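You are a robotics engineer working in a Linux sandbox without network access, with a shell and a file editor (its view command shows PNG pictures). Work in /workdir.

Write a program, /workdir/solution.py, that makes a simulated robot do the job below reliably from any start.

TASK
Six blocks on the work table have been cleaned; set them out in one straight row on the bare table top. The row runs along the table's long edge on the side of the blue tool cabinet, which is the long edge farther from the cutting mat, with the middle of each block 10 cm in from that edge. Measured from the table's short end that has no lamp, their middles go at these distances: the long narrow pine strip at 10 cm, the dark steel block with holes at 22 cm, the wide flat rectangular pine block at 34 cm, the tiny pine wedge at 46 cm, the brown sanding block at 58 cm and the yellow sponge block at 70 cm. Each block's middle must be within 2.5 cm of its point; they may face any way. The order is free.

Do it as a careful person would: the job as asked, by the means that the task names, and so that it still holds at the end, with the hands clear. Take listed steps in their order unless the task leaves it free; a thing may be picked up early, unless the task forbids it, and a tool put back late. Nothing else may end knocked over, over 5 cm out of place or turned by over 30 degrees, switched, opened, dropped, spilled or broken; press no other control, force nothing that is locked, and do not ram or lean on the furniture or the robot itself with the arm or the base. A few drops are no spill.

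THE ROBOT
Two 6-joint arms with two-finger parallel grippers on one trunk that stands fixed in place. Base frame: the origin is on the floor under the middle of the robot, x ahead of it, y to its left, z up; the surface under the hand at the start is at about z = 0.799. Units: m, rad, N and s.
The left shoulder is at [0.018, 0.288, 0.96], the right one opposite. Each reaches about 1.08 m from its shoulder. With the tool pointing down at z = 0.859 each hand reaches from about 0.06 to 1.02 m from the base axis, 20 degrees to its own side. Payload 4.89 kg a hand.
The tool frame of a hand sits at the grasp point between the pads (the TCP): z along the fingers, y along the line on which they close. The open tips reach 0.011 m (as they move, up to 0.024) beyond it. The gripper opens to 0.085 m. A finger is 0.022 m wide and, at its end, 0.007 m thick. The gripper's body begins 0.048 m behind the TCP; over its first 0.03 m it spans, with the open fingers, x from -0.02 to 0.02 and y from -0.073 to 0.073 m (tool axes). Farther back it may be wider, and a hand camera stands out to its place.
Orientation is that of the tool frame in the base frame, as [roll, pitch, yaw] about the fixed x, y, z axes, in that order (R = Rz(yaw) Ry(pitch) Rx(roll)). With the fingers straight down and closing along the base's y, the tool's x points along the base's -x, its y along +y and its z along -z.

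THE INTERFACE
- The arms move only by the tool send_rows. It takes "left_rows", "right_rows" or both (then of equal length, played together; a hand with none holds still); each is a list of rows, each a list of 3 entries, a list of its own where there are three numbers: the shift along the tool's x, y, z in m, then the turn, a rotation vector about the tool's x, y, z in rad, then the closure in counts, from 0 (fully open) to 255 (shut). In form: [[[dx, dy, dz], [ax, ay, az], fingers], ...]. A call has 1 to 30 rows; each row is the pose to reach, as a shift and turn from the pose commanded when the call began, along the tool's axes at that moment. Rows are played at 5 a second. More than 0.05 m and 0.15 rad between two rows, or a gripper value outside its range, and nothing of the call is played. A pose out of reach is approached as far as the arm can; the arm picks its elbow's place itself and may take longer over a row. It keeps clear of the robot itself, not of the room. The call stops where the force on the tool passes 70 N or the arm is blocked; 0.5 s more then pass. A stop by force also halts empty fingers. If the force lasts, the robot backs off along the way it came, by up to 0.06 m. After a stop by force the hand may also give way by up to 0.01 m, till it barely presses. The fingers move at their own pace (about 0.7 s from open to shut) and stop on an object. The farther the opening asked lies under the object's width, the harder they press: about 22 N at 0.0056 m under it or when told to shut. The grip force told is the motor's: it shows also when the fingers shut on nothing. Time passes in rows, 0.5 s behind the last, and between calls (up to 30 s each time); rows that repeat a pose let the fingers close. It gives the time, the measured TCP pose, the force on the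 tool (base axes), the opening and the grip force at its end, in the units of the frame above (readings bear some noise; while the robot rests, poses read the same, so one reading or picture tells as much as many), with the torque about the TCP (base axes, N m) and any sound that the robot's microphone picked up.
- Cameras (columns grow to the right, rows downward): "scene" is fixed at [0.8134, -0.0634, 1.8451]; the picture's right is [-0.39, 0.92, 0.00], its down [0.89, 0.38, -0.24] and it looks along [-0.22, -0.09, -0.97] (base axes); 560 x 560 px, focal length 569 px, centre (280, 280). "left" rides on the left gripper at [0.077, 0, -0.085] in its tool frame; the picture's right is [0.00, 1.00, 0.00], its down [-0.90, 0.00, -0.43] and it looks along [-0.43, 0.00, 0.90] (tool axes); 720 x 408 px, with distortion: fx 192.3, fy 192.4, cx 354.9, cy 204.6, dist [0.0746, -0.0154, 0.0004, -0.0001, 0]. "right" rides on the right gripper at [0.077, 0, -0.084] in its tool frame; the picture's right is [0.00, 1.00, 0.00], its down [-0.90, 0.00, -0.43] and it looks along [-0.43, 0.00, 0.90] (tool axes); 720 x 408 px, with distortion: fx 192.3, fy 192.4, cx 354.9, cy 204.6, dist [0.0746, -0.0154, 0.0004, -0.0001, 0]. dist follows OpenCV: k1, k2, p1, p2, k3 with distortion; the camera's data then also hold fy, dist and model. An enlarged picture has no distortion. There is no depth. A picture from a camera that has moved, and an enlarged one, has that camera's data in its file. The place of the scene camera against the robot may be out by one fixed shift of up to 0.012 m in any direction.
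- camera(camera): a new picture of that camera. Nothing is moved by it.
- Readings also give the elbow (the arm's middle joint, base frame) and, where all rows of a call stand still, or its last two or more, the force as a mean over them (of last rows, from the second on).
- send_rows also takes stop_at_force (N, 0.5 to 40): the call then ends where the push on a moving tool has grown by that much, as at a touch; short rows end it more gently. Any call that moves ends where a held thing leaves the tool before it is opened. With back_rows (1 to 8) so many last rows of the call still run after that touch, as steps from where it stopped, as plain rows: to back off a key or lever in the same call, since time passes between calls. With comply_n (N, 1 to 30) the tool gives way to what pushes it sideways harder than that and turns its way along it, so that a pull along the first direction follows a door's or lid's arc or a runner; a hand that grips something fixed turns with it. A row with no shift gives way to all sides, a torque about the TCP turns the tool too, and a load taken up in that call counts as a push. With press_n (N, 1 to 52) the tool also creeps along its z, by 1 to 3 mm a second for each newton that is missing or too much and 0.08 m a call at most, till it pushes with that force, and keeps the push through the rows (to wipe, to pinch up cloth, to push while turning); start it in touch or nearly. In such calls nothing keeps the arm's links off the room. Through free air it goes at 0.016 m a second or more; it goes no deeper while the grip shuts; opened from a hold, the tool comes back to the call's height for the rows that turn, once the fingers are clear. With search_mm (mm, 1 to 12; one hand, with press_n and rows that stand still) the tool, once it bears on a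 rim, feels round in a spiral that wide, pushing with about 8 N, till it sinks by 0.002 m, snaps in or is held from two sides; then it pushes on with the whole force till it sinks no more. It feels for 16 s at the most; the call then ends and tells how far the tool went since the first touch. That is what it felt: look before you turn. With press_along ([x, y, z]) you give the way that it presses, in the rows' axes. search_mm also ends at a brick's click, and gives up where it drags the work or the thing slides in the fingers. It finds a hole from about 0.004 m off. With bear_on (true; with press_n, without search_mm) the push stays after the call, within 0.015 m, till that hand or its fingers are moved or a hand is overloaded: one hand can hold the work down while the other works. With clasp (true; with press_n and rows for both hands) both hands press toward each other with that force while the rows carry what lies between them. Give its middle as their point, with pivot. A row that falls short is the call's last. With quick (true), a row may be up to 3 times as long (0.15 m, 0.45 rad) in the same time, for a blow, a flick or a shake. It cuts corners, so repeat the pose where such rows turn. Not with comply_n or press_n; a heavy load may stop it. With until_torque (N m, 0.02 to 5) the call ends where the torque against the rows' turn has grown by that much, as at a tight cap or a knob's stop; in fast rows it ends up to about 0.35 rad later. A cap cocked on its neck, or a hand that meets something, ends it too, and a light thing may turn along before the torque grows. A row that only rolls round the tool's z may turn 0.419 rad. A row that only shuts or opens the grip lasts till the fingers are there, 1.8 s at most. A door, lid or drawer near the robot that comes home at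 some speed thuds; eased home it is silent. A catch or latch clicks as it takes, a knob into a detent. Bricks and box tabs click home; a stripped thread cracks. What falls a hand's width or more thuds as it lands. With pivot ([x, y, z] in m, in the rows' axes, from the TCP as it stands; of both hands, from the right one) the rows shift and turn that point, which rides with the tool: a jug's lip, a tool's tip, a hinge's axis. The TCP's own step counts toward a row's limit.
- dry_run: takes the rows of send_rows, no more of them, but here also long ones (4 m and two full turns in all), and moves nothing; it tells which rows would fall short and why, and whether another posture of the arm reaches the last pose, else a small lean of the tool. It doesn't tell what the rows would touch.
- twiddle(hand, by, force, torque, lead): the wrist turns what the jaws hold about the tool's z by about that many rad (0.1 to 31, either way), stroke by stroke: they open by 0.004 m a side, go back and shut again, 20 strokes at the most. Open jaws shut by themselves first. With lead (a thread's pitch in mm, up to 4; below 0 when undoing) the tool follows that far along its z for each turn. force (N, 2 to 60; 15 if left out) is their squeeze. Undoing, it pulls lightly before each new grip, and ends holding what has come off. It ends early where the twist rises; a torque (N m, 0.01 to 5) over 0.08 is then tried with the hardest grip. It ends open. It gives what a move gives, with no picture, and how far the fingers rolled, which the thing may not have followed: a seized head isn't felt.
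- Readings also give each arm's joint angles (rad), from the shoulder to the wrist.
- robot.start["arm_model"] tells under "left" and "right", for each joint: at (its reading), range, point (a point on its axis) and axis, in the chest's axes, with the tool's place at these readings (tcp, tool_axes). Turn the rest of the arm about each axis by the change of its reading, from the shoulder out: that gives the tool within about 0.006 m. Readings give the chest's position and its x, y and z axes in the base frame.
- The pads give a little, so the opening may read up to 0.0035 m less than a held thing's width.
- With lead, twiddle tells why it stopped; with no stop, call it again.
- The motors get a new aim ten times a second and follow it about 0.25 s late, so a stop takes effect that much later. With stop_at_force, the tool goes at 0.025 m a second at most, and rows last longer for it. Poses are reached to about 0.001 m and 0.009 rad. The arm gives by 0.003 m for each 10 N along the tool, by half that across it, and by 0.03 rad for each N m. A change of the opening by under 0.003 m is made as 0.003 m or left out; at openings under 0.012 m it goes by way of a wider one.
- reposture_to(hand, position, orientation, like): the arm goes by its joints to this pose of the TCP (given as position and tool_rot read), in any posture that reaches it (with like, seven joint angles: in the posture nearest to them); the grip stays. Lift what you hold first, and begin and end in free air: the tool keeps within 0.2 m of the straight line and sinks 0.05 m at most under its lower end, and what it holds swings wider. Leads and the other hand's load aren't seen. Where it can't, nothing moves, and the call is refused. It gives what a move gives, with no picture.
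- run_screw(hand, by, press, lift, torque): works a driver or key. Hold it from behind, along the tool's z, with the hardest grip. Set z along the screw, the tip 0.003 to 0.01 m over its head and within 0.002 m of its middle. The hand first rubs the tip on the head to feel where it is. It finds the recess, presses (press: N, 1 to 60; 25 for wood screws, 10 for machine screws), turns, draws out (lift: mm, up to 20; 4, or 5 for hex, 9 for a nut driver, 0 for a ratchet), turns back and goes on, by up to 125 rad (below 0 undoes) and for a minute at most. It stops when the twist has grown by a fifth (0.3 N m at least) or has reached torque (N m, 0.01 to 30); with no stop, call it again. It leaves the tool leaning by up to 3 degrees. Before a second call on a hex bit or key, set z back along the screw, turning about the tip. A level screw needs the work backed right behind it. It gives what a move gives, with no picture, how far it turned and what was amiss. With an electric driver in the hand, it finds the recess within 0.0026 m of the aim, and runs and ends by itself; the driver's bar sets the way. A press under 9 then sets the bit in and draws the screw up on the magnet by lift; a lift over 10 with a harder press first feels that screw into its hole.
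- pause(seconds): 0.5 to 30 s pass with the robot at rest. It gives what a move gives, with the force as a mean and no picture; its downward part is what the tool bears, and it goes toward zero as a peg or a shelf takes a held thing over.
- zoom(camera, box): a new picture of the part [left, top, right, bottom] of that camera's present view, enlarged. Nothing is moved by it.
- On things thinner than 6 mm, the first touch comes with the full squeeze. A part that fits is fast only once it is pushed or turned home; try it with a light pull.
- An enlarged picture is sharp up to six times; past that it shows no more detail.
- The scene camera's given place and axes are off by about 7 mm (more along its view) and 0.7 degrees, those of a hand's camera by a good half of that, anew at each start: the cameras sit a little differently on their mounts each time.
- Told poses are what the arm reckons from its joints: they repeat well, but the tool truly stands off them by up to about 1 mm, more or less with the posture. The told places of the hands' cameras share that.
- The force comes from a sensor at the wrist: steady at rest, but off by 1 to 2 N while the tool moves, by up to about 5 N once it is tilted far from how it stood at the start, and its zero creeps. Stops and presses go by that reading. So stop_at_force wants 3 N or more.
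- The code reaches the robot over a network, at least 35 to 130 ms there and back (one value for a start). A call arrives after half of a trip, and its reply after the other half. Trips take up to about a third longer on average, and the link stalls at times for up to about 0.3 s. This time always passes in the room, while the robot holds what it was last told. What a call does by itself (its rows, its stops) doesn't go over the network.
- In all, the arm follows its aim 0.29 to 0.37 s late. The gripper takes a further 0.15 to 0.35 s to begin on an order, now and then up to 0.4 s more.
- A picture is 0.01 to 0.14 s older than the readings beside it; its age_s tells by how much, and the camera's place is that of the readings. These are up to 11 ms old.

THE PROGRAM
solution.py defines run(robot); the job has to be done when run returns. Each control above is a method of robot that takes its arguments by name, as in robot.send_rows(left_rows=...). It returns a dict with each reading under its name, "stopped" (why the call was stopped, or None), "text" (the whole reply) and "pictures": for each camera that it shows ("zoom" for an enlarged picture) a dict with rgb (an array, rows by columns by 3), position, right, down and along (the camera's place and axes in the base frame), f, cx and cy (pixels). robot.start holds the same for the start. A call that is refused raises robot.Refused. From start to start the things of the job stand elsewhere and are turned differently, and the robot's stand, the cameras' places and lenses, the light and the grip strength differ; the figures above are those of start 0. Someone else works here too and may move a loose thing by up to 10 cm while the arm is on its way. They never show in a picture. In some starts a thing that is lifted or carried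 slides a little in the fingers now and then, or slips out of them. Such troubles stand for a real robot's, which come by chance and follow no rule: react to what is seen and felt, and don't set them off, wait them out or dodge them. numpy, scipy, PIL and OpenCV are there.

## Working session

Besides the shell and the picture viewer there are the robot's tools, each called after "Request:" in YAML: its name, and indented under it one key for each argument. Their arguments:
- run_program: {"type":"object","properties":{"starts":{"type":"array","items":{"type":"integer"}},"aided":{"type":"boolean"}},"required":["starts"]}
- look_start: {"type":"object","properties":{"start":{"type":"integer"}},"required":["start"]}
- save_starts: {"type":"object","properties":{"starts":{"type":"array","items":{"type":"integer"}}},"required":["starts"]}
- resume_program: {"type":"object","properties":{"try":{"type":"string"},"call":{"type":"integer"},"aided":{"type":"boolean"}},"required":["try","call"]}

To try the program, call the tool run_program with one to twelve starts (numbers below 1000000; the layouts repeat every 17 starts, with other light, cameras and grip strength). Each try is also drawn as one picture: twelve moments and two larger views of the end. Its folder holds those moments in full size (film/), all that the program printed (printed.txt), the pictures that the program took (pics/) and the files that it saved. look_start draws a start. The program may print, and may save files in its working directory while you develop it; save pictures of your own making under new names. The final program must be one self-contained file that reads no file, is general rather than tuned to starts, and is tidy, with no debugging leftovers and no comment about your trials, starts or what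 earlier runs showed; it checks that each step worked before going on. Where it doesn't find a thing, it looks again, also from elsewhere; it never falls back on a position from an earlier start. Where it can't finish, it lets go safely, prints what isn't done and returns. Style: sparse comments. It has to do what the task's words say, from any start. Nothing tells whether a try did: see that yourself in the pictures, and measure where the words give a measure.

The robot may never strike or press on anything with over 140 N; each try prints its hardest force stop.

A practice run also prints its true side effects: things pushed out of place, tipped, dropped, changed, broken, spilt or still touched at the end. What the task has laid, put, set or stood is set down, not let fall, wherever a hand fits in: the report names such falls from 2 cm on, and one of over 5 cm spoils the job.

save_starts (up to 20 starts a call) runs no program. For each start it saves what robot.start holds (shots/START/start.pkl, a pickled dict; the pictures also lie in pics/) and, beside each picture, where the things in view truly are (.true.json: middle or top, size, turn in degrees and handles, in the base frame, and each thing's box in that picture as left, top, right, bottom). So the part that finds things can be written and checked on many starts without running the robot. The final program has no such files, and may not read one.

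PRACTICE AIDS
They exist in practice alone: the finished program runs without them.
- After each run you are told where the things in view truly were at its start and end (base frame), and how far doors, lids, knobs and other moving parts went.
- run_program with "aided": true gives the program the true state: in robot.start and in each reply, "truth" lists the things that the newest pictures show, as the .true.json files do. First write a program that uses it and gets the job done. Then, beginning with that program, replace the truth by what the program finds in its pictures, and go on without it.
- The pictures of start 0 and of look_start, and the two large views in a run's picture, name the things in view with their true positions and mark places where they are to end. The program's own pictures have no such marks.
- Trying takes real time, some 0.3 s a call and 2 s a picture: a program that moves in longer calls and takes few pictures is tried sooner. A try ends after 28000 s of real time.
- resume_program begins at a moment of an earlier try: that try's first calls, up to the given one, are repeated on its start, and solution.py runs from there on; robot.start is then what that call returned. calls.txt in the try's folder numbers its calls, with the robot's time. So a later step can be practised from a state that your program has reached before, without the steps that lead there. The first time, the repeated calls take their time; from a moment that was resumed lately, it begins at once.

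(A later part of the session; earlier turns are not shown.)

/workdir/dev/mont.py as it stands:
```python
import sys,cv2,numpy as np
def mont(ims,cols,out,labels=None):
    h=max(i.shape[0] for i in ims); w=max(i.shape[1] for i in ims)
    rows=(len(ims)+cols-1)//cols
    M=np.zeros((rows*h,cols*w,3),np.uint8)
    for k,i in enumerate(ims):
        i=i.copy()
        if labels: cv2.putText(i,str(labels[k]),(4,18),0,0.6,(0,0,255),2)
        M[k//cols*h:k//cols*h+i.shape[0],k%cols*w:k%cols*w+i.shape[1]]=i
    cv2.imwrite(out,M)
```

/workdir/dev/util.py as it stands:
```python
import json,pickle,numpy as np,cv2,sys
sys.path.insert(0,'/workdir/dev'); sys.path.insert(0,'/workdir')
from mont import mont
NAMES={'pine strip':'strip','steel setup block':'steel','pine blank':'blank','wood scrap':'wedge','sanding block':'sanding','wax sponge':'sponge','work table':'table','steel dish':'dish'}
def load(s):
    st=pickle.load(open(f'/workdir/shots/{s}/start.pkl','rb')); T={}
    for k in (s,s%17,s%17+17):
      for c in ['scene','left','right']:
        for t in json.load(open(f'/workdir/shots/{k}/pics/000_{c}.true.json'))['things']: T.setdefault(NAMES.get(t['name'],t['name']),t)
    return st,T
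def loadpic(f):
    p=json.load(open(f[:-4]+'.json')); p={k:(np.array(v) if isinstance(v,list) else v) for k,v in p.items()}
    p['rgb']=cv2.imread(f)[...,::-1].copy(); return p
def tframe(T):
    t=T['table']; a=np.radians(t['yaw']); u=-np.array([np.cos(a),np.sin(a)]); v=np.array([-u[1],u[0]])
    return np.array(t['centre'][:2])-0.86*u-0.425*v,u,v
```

View /workdir/dev/a.png

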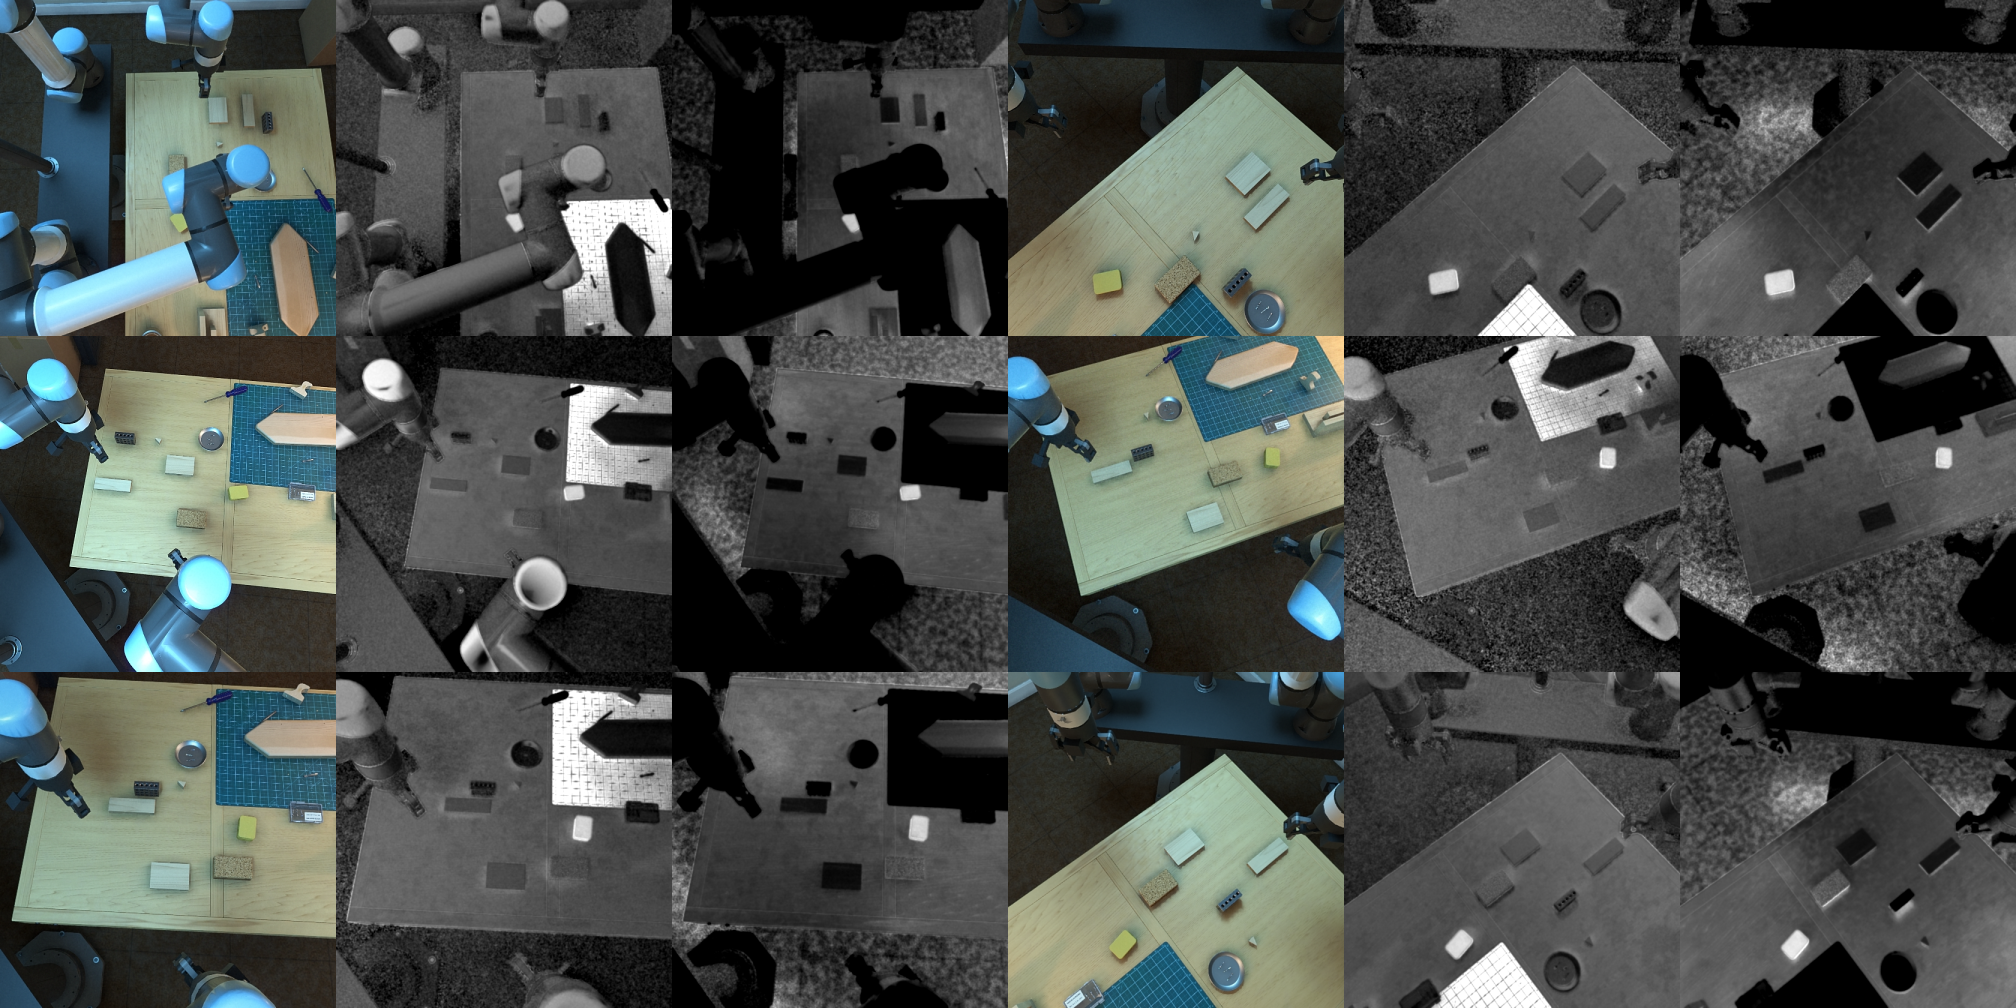

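```bash
cd /workdir; python3 - <<'E'
import sys; sys.path.insert(0,'dev')
from util import *
for f,pts in [('004',[(350,185),(451,220),(345,319)]),('008',[(266,217),(411,224),(374,313)]),('011',[(355,164),(299,279),(391,277)])]:
    p=loadpic(f'runs/002_start0/pics/{f}_zoom.png'); Q=[]
    for u,v in pts:
        d=p['along']+p['right']*(u-p['cx'])/p['f']+p['down']*(v-p['cy'])/p['f']
        Q.append((p['position']+d*(0.818-p['position'][2])/d[2])[:2])
    Q=np.array(Q); a=np.radians(133); R=np.array([[np.cos(a),np.sin(a)],[-np.sin(a),np.cos(a)]])
    print(((Q-[0.708,0.085])@R.T*1000).round(1).tolist(),[round(np.linalg.norm(Q[i]-Q[i-1])*1000,1) for i in range(3)])
E
cat > solution.py <<'E'
import numpy as np, pickle, cv2
from scipy.spatial.transform import Rotation as Rot

def pose(r,h): return np.array(r[h+'_position']), Rot.from_euler('xyz',r[h+'_tool_rot']).as_matrix()
def down(yaw,tilt=0): return Rot.from_euler('xyz',[np.pi,0,np.pi+yaw]).as_matrix()@Rot.from_rotvec([0,tilt,0]).as_matrix()
def run(robot):
    st={'r':robot.start}
    def move(h,p,R,g=0):
        p0,R0=pose(st['r'],h)
        d=R0.T@(np.array(p)-p0); a=Rot.from_matrix(R0.T@R).as_rotvec()
        n=int(max(np.linalg.norm(d)/0.045,np.linalg.norm(a)/0.14))+1
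        rows=[[list(d*(i+1)/n),list(a*(i+1)/n),g] for i in range(n)]
        st['r']=robot.send_rows(**{h+'_rows':rows+rows[-1:]})
        print(st['r']['stopped'],st['r'][h+'_position'],np.round(p,4),st['r'][h+'_opening'],[l for l in st['r']['text'].split('\n') if 'reach' in l])
    log=[]
    def keep(r,c):
        p=r['pictures'][c]; log.append((c,p,{k:v for k,v in st['r'].items() if k!='pictures'})); return p
    park={'left':[0.40,0.52,1.08],'right':[0.40,-0.52,1.08]}
    for h in park: move(h,park[h],down(0))
    keep(robot.camera(camera='scene'),'scene')
    keep(robot.zoom(camera='scene',box=[140,140,420,420]),'zoom')
    for h in park:
        for p,yaw,tilt in [([0.60,0.0,1.0],0,0),([0.62,-0.03,0.95],1.4,0.3),([0.6,0.05,0.95],0,-0.35),([0.62,0.03,0.98],-1.4,0.0)]:
            move(h,p,down(yaw,tilt))
            keep(robot.camera(camera=h),h)
            keep(robot.zoom(camera=h,box=[170,20,540,230]),'zoom')
        move(h,park[h],down(0))
    for g in [0,10,30,60,90,120,150,180,210,255,0]:
        st['r']=robot.send_rows(left_rows=[[[0,0,0],[0,0,0],g]])
        print(g,st['r']['left_opening'],st['r']['time_s'])
    pickle.dump(log,open('log.pkl','wb'))
E
```

```text
[[3.2, 6.9], [12.6, -11.1], [-16.3, -12.2]] [np.float64(27.3), np.float64(20.2), np.float64(28.9)]
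[[-13.1, -12.5], [6.8, 6.9], [15.8, -10.8]] [np.float64(28.9), np.float64(27.7), np.float64(19.9)]
[[-11.7, -8.8], [17.3, -7.3], [8.1, 10.1]] [np.float64(27.4), np.float64(29.0), np.float64(19.7)]
```

Request:
run_program:
  starts: [0,2,8]

```text
start 0: the program ran to its end; ended at 53 s after 41 calls; force stops 0; side effects: none; picture: runs/006_start0/film.png
truly, at the start (base frame, m): pine strip middle [0.491, 0.039, 0.808], turned 135.0 degrees; work table middle [1.135, -0.279, 0.4], turned 135.0 degrees; steel setup block middle [0.694, -0.003, 0.824], turned 135.0 degrees; pine blank middle [0.819, -0.007, 0.808], turned 135.0 degrees; wood scrap middle [0.708, 0.085, 0.808], turned 133.0 degrees; sanding block middle [0.775, -0.156, 0.814], turned 135.0 degrees; wax sponge middle [0.952, -0.349, 0.813]
truly, at the end (base frame, m): pine strip middle [0.491, 0.039, 0.808], turned 135.0 degrees; work table middle [1.135, -0.279, 0.4], turned 135.0 degrees; steel setup block middle [0.694, -0.003, 0.824], turned 135.0 degrees; pine blank middle [0.819, -0.007, 0.808], turned 135.0 degrees; wood scrap middle [0.708, 0.085, 0.808], turned 133.0 degrees; sanding block middle [0.775, -0.156, 0.814], turned 135.0 degrees; wax sponge middle [0.952, -0.349, 0.813]
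None [0.3996, 0.5198, 1.0803] [0.4  0.52 1.08] 0.0852 []
None [0.3998, -0.5196, 1.0803] [ 0.4  -0.52  1.08] 0.0852 []
None [0.5996, 0.0005, 0.9989] [0.6 0.  1. ] 0.0852 []
None [0.621, -0.0304, 0.9509] [ 0.62 -0.03  0.95] 0.0852 []
None [0.5996, 0.0503, 0.9494] [0.6  0.05 0.95] 0.0852 []
None [0.6202, 0.0294, 0.9798] [0.62 0.03 0.98] 0.0852 []
None [0.4014, 0.5209, 1.0825] [0.4  0.52 1.08] 0.0852 []
None [0.6007, -0.0002, 0.9986] [0.6 0.  1. ] 0.0852 []
None [0.6201, -0.0308, 0.9496] [ 0.62 -0.03  0.95] 0.0852 []
None [0.5999, 0.0507, 0.9505] [0.6  0.05 0.95] 0.0852 []
None [0.6206, 0.0295, 0.9799] [0.62 0.03 0.98] 0.0852 []
None [0.3983, -0.5193, 1.079] [ 0.4  -0.52  1.08] 0.0852 []
0 0.0852 39.8
10 0.0824 41.3
30 0.0751 42.3
60 0.0653 43.6
90 0.0553 44.7
120 0.0452 46.0
150 0.0352 47.2
180 0.0252 48.5
210 0.0152 50.0
255 0.0 51.3
0 0.0852 53.1

start 2: the program ran to its end; ended at 53 s after 41 calls; force stops 0; side effects: none; picture: runs/006_start2/film.png
truly, at the start (base frame, m): pine strip middle [0.744, 0.219, 0.808], turned 90.0 degrees; work table middle [0.655, -0.45, 0.4], turned 90.0 degrees; steel setup block middle [0.814, 0.158, 0.824], turned 90.0 degrees; pine blank middle [0.617, 0.223, 0.808], turned 90.0 degrees; wood scrap middle [0.614, 0.074, 0.808], turned 164.0 degrees; sanding block middle [0.438, -0.02, 0.814], turned 90.0 degrees; wax sponge middle [0.442, -0.229, 0.813]; steel dish middle [0.78, -0.07, 0.807], turned 90.0 degrees; screw case catch middle [0.624, -0.39, 0.817], turned to -0.0 degrees (shut 0.0, open 80.0); wood screw middle [0.595, -0.39, 0.807], turned 83.0 degrees; screw case lid middle [0.591, -0.426, 0.82], turned to -0.0 degrees (shut 0.0, open 115.0); wood screw middle [0.595, -0.417, 0.807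], turned 97.0 degrees; clear screw case middle [0.592, -0.427, 0.809], turned 90.0 degrees
truly, at the end (base frame, m): pine strip middle [0.744, 0.219, 0.808], turned 90.0 degrees; work table middle [0.655, -0.45, 0.4], turned 90.0 degrees; steel setup block middle [0.814, 0.158, 0.824], turned 90.0 degrees; pine blank middle [0.617, 0.223, 0.808], turned 90.0 degrees; wood scrap middle [0.614, 0.074, 0.808], turned 164.0 degrees; sanding block middle [0.438, -0.02, 0.814], turned 90.0 degrees; wax sponge middle [0.442, -0.229, 0.813]; paste wax tin lid middle [0.33, -0.65, 0.83], turned 90.0 degrees; paste wax tin middle [0.33, -0.65, 0.816], turned 90.0 degrees; slotted pine stand middle [0.547, -0.635, 0.843], turned 90.0 degrees; screw case lid middle [0.591, -0.426, 0.82], turned to -0.0 degrees (shut 0.0, open 115.0); clear screw case middle [0.592, -0.427, 0.809], turned 90.0 degrees; hilt button middle [0.37, -0.815, 0.839], slid to -0.0 (shut 0.0, open 0.002); wooden bracket middle [0.717, -0.617, 0.838], turned -169.0 degrees; countersink bit middle [0.728, -0.458, 0.805], turned -68.0 degrees; prop hilt middle [0.37, -0.866, 0.818], turned 90.0 degrees
truly, parts that move: screw case catch turns from 0 (shut) to 80 (open) degrees: -0 at the start, -0 to -0 on the way, -0 at the end; screw case lid turns from 0 (shut) to 115 (open) degrees: -0 at the start, -0 to -0 on the way, -0 at the end; hilt button slides from 0 (shut) to 2 (open) mm: -0 at the start, -0 to -0 on the way, -0 at the end
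None [0.3991, 0.5194, 1.0808] [0.4  0.52 1.08] 0.0851 []
None [0.4002, -0.5201, 1.0799] [ 0.4  -0.52  1.08] 0.0851 []
None [0.6, 0.0008, 0.9988] [0.6 0.  1. ] 0.0851 []
None [0.621, -0.03, 0.95] [ 0.62 -0.03  0.95] 0.0851 []
None [0.5999, 0.0504, 0.9505] [0.6  0.05 0.95] 0.0851 []
None [0.6193, 0.0298, 0.98] [0.62 0.03 0.98] 0.0851 []
None [0.3992, 0.5191, 1.0785] [0.4  0.52 1.08] 0.0851 []
None [0.5985, 0.0002, 0.9993] [0.6 0.  1. ] 0.0851 []
None [0.6206, -0.0299, 0.9501] [ 0.62 -0.03  0.95] 0.0851 []
None [0.5998, 0.0502, 0.9503] [0.6  0.05 0.95] 0.0851 []
None [0.62, 0.0298, 0.9802] [0.62 0.03 0.98] 0.0851 []
None [0.4007, -0.5206, 1.0804] [ 0.4  -0.52  1.08] 0.0851 []
0 0.0851 40.1
10 0.0824 41.5
30 0.0752 42.8
60 0.0653 44.0
90 0.0552 45.3
120 0.0451 46.5
150 0.0352 47.8
180 0.0253 49.0
210 0.0152 50.2
255 0.0 51.5
0 0.0851 53.3

start 8: the program ran to its end; ended at 56 s after 41 calls; force stops 0; side effects: none; picture: runs/006_start8/film.png
truly, at the start (base frame, m): pine strip middle [0.533, 0.243, 0.808], turned 135.0 degrees; work table middle [1.135, -0.208, 0.4], turned 135.0 degrees; steel setup block middle [0.687, 0.363, 0.824], turned 135.0 degrees; pine blank middle [0.784, 0.141, 0.808], turned 135.0 degrees; wood scrap middle [0.79, 0.279, 0.808], turned -91.0 degrees; sanding block middle [0.68, -0.05, 0.814], turned 135.0 degrees; wax sponge middle [0.883, -0.086, 0.813]
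truly, at the end (base frame, m): pine strip middle [0.533, 0.243, 0.808], turned 135.0 degrees; work table middle [1.135, -0.208, 0.4], turned 135.0 degrees; steel setup block middle [0.687, 0.363, 0.824], turned 135.0 degrees; pine blank middle [0.784, 0.141, 0.808], turned 135.0 degrees; wood scrap middle [0.79, 0.279, 0.808], turned -91.0 degrees; sanding block middle [0.68, -0.05, 0.814], turned 135.0 degrees; wax sponge middle [0.883, -0.086, 0.813]
None [0.4002, 0.5198, 1.0803] [0.4  0.52 1.08] 0.0853 []
None [0.3994, -0.5197, 1.08] [ 0.4  -0.52  1.08] 0.0853 []
None [0.5992, 0.0, 0.9996] [0.6 0.  1. ] 0.0853 []
None [0.6201, -0.0298, 0.9502] [ 0.62 -0.03  0.95] 0.0853 []
None [0.6, 0.0499, 0.9496] [0.6  0.05 0.95] 0.0853 []
None [0.6201, 0.0298, 0.9802] [0.62 0.03 0.98] 0.0853 []
None [0.3976, 0.5189, 1.0797] [0.4  0.52 1.08] 0.0853 []
None [0.5994, 0.0005, 1.0] [0.6 0.  1. ] 0.0853 []
None [0.6207, -0.0301, 0.9508] [ 0.62 -0.03  0.95] 0.0853 []
None [0.6004, 0.0502, 0.9501] [0.6  0.05 0.95] 0.0853 []
None [0.62, 0.0294, 0.9796] [0.62 0.03 0.98] 0.0853 []
None [0.4023, -0.5204, 1.0818] [ 0.4  -0.52  1.08] 0.0853 []
0 0.0853 41.6
10 0.0825 43.1
30 0.0753 44.5
60 0.0651 45.8
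90 0.0552 47.2
120 0.0453 48.5
150 0.0353 50.0
180 0.0251 51.4
210 0.0152 52.7
255 0.0 54.3
0 0.0853 56.0
```

```bash
cd /workdir; ls runs runs/*2; cat runs/*_start2/printed.txt
```

```text
runs:
002_start0
006_start0
006_start2
006_start8

runs/006_start2:
calls.txt
film
film.png
log.pkl
pics
printed.txt
solution.py
None [0.3991, 0.5194, 1.0808] [0.4  0.52 1.08] 0.0851 []
None [0.4002, -0.5201, 1.0799] [ 0.4  -0.52  1.08] 0.0851 []
None [0.6, 0.0008, 0.9988] [0.6 0.  1. ] 0.0851 []
None [0.621, -0.03, 0.95] [ 0.62 -0.03  0.95] 0.0851 []
None [0.5999, 0.0504, 0.9505] [0.6  0.05 0.95] 0.0851 []
None [0.6193, 0.0298, 0.98] [0.62 0.03 0.98] 0.0851 []
None [0.3992, 0.5191, 1.0785] [0.4  0.52 1.08] 0.0851 []
None [0.5985, 0.0002, 0.9993] [0.6 0.  1. ] 0.0851 []
None [0.6206, -0.0299, 0.9501] [ 0.62 -0.03  0.95] 0.0851 []
None [0.5998, 0.0502, 0.9503] [0.6  0.05 0.95] 0.0851 []
None [0.62, 0.0298, 0.9802] [0.62 0.03 0.98] 0.0851 []
None [0.4007, -0.5206, 1.0804] [ 0.4  -0.52  1.08] 0.0851 []
0 0.0851 40.1
10 0.0824 41.5
30 0.0752 42.8
60 0.0653 44.0
90 0.0552 45.3
120 0.0451 46.5
150 0.0352 47.8
180 0.0253 49.0
210 0.0152 50.2
255 0.0 51.5
0 0.0851 53.3
```

```bash
cd /workdir; python3 - <<'E'
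import sys; sys.path.insert(0,'dev')
from util import *
log=pickle.load(open('runs/006_start2/log.pkl','rb'))
ims=[cv2.resize(p['rgb'][...,::-1],None,fx=.7,fy=.7,interpolation=cv2.INTER_AREA) for c,p,r in log]
ims=[ims[0],ims[1],ims[2],ims[3],ims[4],ims[6]]
ims.append(cv2.resize(cv2.imread('runs/006_start2/film.png'),(504,392),interpolation=cv2.INTER_AREA))
import glob
fs=sorted(glob.glob('runs/006_start2/film/*')); print(fs)
ims+= [cv2.resize(cv2.imread(f),(504,378),interpolation=cv2.INTER_AREA) for f in fs[-2:]]
mont(ims,3,'dev/a.png')
E
```

```text
['runs/006_start2/film/00_0s.png', 'runs/006_start2/film/01_5s.png', 'runs/006_start2/film/02_5s.png', 'runs/006_start2/film/03_12s.png', 'runs/006_start2/film/04_19s.png', 'runs/006_start2/film/05_26s.png', 'runs/006_start2/film/06_26s.png', 'runs/006_start2/film/07_32s.png', 'runs/006_start2/film/08_39s.png', 'runs/006_start2/film/09_45s.png', 'runs/006_start2/film/10_51s.png', 'runs/006_start2/film/11_53s.png']
```

View /workdir/dev/a.png

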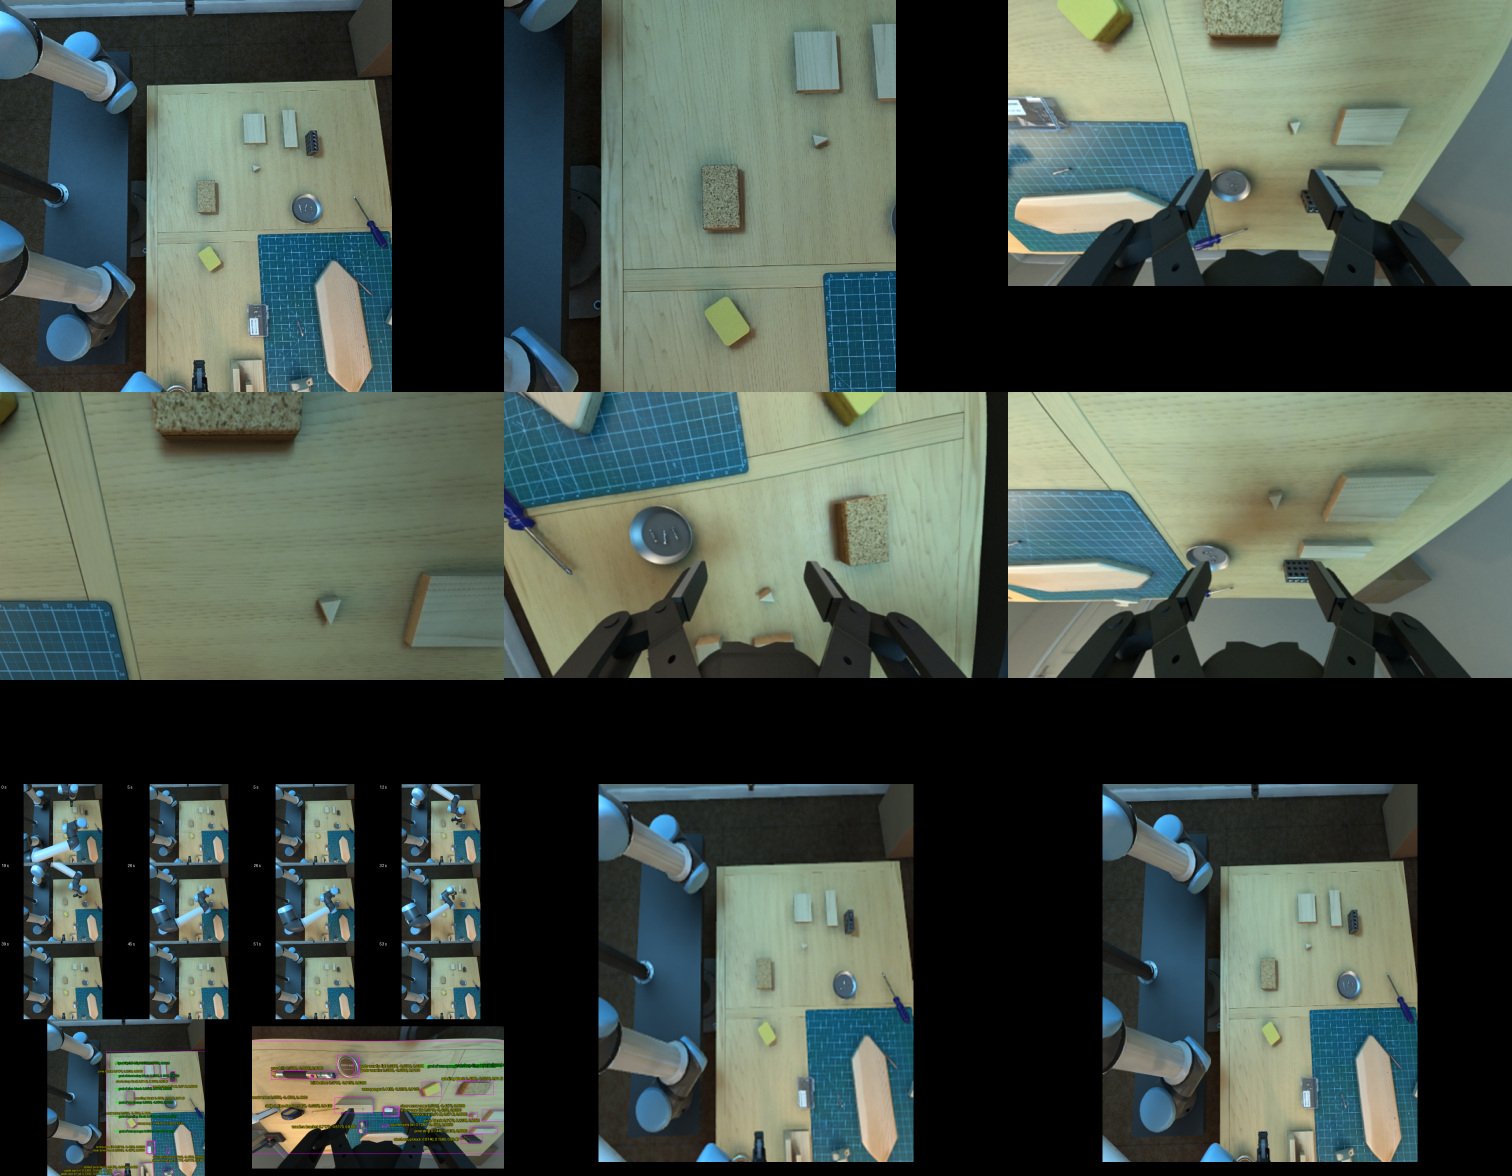

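```bash
cd /workdir; cat > dev/cal.py <<'E'
import sys; sys.path.insert(0,'dev')
from util import *
from scipy.spatial.transform import Rotation
from scipy.optimize import least_squares
import time
class View:
    def __init__(s,pic,camera):
        s.pic=pic; s.camera=camera; s.rgb=pic['rgb']; s.mount(np.zeros(6))
    def mount(s,e):
        A=np.column_stack([s.pic[k] for k in('right','down','along')])
        s.pos=s.pic['position']+A@e[:3]; s.axes=A@Rotation.from_rotvec(e[3:]).as_matrix()
    def project(s,P):
        c=(P-s.pos)@s.axes; xy=c[...,:2]/np.maximum(c[...,2:],1e-4)
        return xy*s.pic['f']+[s.pic['cx']-OFF,s.pic['cy']-OFF]
    def ground(s,px,z):
        d=np.c_[(px-[s.pic['cx']-OFF,s.pic['cy']-OFF])/s.pic['f'],np.ones(len(px))]@s.axes.T
        return s.pos[:2]+d[:,:2]*((z-s.pos[2])/d[:,2:])
OFF=0.5
def grid(c,half,res,z):
    a=np.arange(-half,half,res); X,Y=np.meshgrid(c[0]+a,c[1]+a); return np.dstack([X,Y,np.full_like(X,z)])
def grain(v,P):
    px=v.project(P).astype(np.float32); g=np.log(v.rgb.astype(np.float32).mean(2)+8)
    h,w=g.shape; ok=(px[...,0]>0)&(px[...,0]<w-1)&(px[...,1]>0)&(px[...,1]<h-1)
    o=cv2.remap(g,px,None,cv2.INTER_LINEAR,borderMode=cv2.BORDER_REPLICATE)
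    d=cv2.GaussianBlur(o,(0,0),1.0)-cv2.GaussianBlur(o,(0,0),3)
    d/=np.sqrt(cv2.GaussianBlur(d*d,(0,0),5)+2e-5)
    return d*ok,ok
def match(A,B,P,rad,h=24):
    (a,oa),(b,ob)=A,B; out=[]
    both=cv2.erode((oa&ob).astype(np.uint8),np.ones((2*h,2*h)))
    for y in range(h+rad,a.shape[0]-h-rad,h):
        for x in range(h+rad,a.shape[1]-h-rad,h):
            if not both[y,x]: continue
            m=cv2.matchTemplate(b[y-h-rad:y+h+rad,x-h-rad:x+h+rad],a[y-h:y+h,x-h:x+h],cv2.TM_CCOEFF_NORMED)
            _,top,_,(i,j)=cv2.minMaxLoc(m)
            if top<0.45 or not(0<i<2*rad and 0<j<2*rad): continue
            sub=lambda l,c,r:(l-r)/(2*(l-2*c+r)-1e-9)
            d=np.array([i-rad+sub(*m[j,i-1:i+2]),j-rad+sub(*m[j-1:j+2,i]),0])
            m[max(j-4,0):j+5,max(i-4,0):i+5]=0
            if m.max()<top-0.05: out.append((P[y,x],P[y,x]+d*0.001))
    return np.array(out).reshape(-1,2,3)
def calibrate(views,c):
    cams=['scene','left','right']; x=np.zeros(19)
    sig=np.r_[[.012]*3,[.012]*3,([.004]*3+[.007]*3)*2,.01]
    def apply(x):
        for v in views: v.mount(x[6*cams.index(v.camera):][:6])
    for rad in (40,8):
        P=grid(c,0.3,0.001,0.799+x[18]); G=[grain(v,P) for v in views]; pairs=[]
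        for i,a in enumerate(views):
            for j,b in enumerate(views[:i]):
                m=match(G[i],G[j],P,rad)
                if len(m): pairs.append((a,a.project(m[:,0]),b,b.project(m[:,1])))
        def res(x):
            apply(x); z=0.799+x[18]
            return np.concatenate([(a.ground(p,z)-b.ground(q,z)).ravel()/0.001 for a,p,b,q in pairs])
        for s in ((8,2,0.7) if rad>10 else (0.7,)):
            x=least_squares(lambda x:np.r_[(lambda r:np.sign(r)*s*np.sqrt(np.log1p((r/s)**2)))(res(x)),x/sig*2],x,x_scale=sig).x
        r=np.linalg.norm(res(x).reshape(-1,2),axis=1)
        print(rad,len(r),np.percentile(r,[25,50,75,90]).round(2),sum(len(p[1]) for p in pairs if p[2].camera=='scene'))
        print((x[:18]*1000).reshape(3,6).round(1).tolist(),round(x[18]*1000,1))
    return G
if __name__=='__main__':
  for s in (0,2,8):
    log=pickle.load(open(f'runs/006_start{s}/log.pkl','rb'))
    for OFF in (0,0.5):
        views=[View(log[i+1][1],log[i][0]) for i in range(0,len(log),2)]
        t=time.time(); G=calibrate(views,[0.6,0.0]); print(s,OFF,time.time()-t)
  mont([cv2.cvtColor(np.clip(g*50+128,0,255).astype(np.uint8),cv2.COLOR_GRAY2BGR) for g,_ in G[:3]],3,'dev/a.png')
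E
python3 dev/cal.py
```

```text
40 2476 [0.61 0.96 1.42 2.  ] 674
[[4.5, 5.4, 5.7, -9.7, 8.4, 7.8], [-0.4, -3.3, 2.9, -1.1, 3.5, 1.4], [-3.8, -2.6, -3.1, -1.4, -1.4, -1.9]] 0.4
8 2467 [0.5  0.88 1.39 1.94] 702
[[6.5, 5.9, 6.6, -9.1, 6.7, 8.8], [-0.2, -3.8, 3.2, -2.1, 3.1, 1.6], [-4.0, -2.4, -2.7, -0.4, -0.7, -1.3]] 0.2
0 0 3.3891053199768066
40 2488 [0.6  0.97 1.43 2.03] 679
[[4.7, 6.4, 7.1, -8.3, 8.0, 7.4], [-0.6, -3.3, 3.2, 0.0, 3.4, 0.8], [-4.3, -2.7, -2.9, -0.7, -1.0, -2.1]] 0.7
8 2460 [0.5  0.94 1.5  1.96] 704
[[6.0, 5.6, 7.0, -9.0, 6.8, 9.1], [-0.4, -3.7, 3.3, -0.6, 2.5, 1.7], [-4.3, -2.3, -2.6, 1.1, -1.0, -0.9]] 0.4
0 0.5 3.432361602783203
40 2646 [0.54 0.9  1.38 2.16] 845
[[-0.6, -0.1, -2.0, -5.6, -3.8, 1.6], [-1.6, -3.4, 1.8, -12.3, -4.5, 1.2], [-0.5, 1.6, -7.6, 0.6, -5.3, -4.2]] -0.4
8 2795 [0.55 0.87 1.41 1.99] 880
[[-0.7, -2.4, -3.4, -7.2, -4.1, 3.2], [-2.1, -3.7, 2.0, -12.4, -2.6, 2.5], [-0.6, 1.4, -7.6, 0.6, -4.8, -2.2]] -1.0
2 0 4.732456207275391
40 2644 [0.55 0.9  1.39 2.12] 845
[[-1.3, -0.7, -1.5, -5.5, -3.6, 1.4], [-1.8, -3.4, 2.0, -11.2, -5.1, 1.0], [-0.8, 1.7, -7.5, 1.9, -5.5, -4.3]] -0.3
8 2794 [0.53 0.86 1.41 2.03] 877
[[-1.0, -2.8, -3.2, -7.1, -4.3, 3.1], [-2.4, -3.8, 2.2, -11.5, -2.9, 2.5], [-0.8, 1.3, -7.4, 1.5, -5.2, -2.2]] -1.0
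2 0.5 4.703917026519775
40 2775 [0.53 0.85 1.34 2.04] 944
[[6.9, 0.0, 5.9, -3.8, 0.6, -6.8], [-2.4, -0.4, -3.1, -0.8, 1.8, -6.0], [-0.2, 3.6, -6.5, -0.1, -2.6, -3.8]] 0.7
8 2847 [0.42 0.84 1.31 1.77] 995
[[7.3, 0.7, 5.6, -3.1, 0.2, -6.0], [-2.2, -0.7, -3.3, -1.3, 1.2, -5.1], [0.0, 4.0, -6.7, 1.0, -3.3, -3.7]] 0.8
8 0 3.185772657394409
40 2763 [0.57 0.89 1.31 2.03] 942
[[6.9, -2.5, 5.9, -5.6, -0.1, -7.6], [-2.4, 0.1, -3.1, 1.6, 1.0, -6.9], [-0.2, 3.8, -6.6, 1.3, -3.4, -4.6]] 1.1
8 2847 [0.43 0.83 1.37 1.79] 995
[[7.2, 0.3, 5.0, -3.0, -0.3, -6.3], [-2.3, -0.7, -3.3, -0.1, 0.5, -5.3], [-0.2, 3.9, -6.8, 1.8, -3.9, -4.1]] 0.6
8 0.5 3.1555397510528564
```

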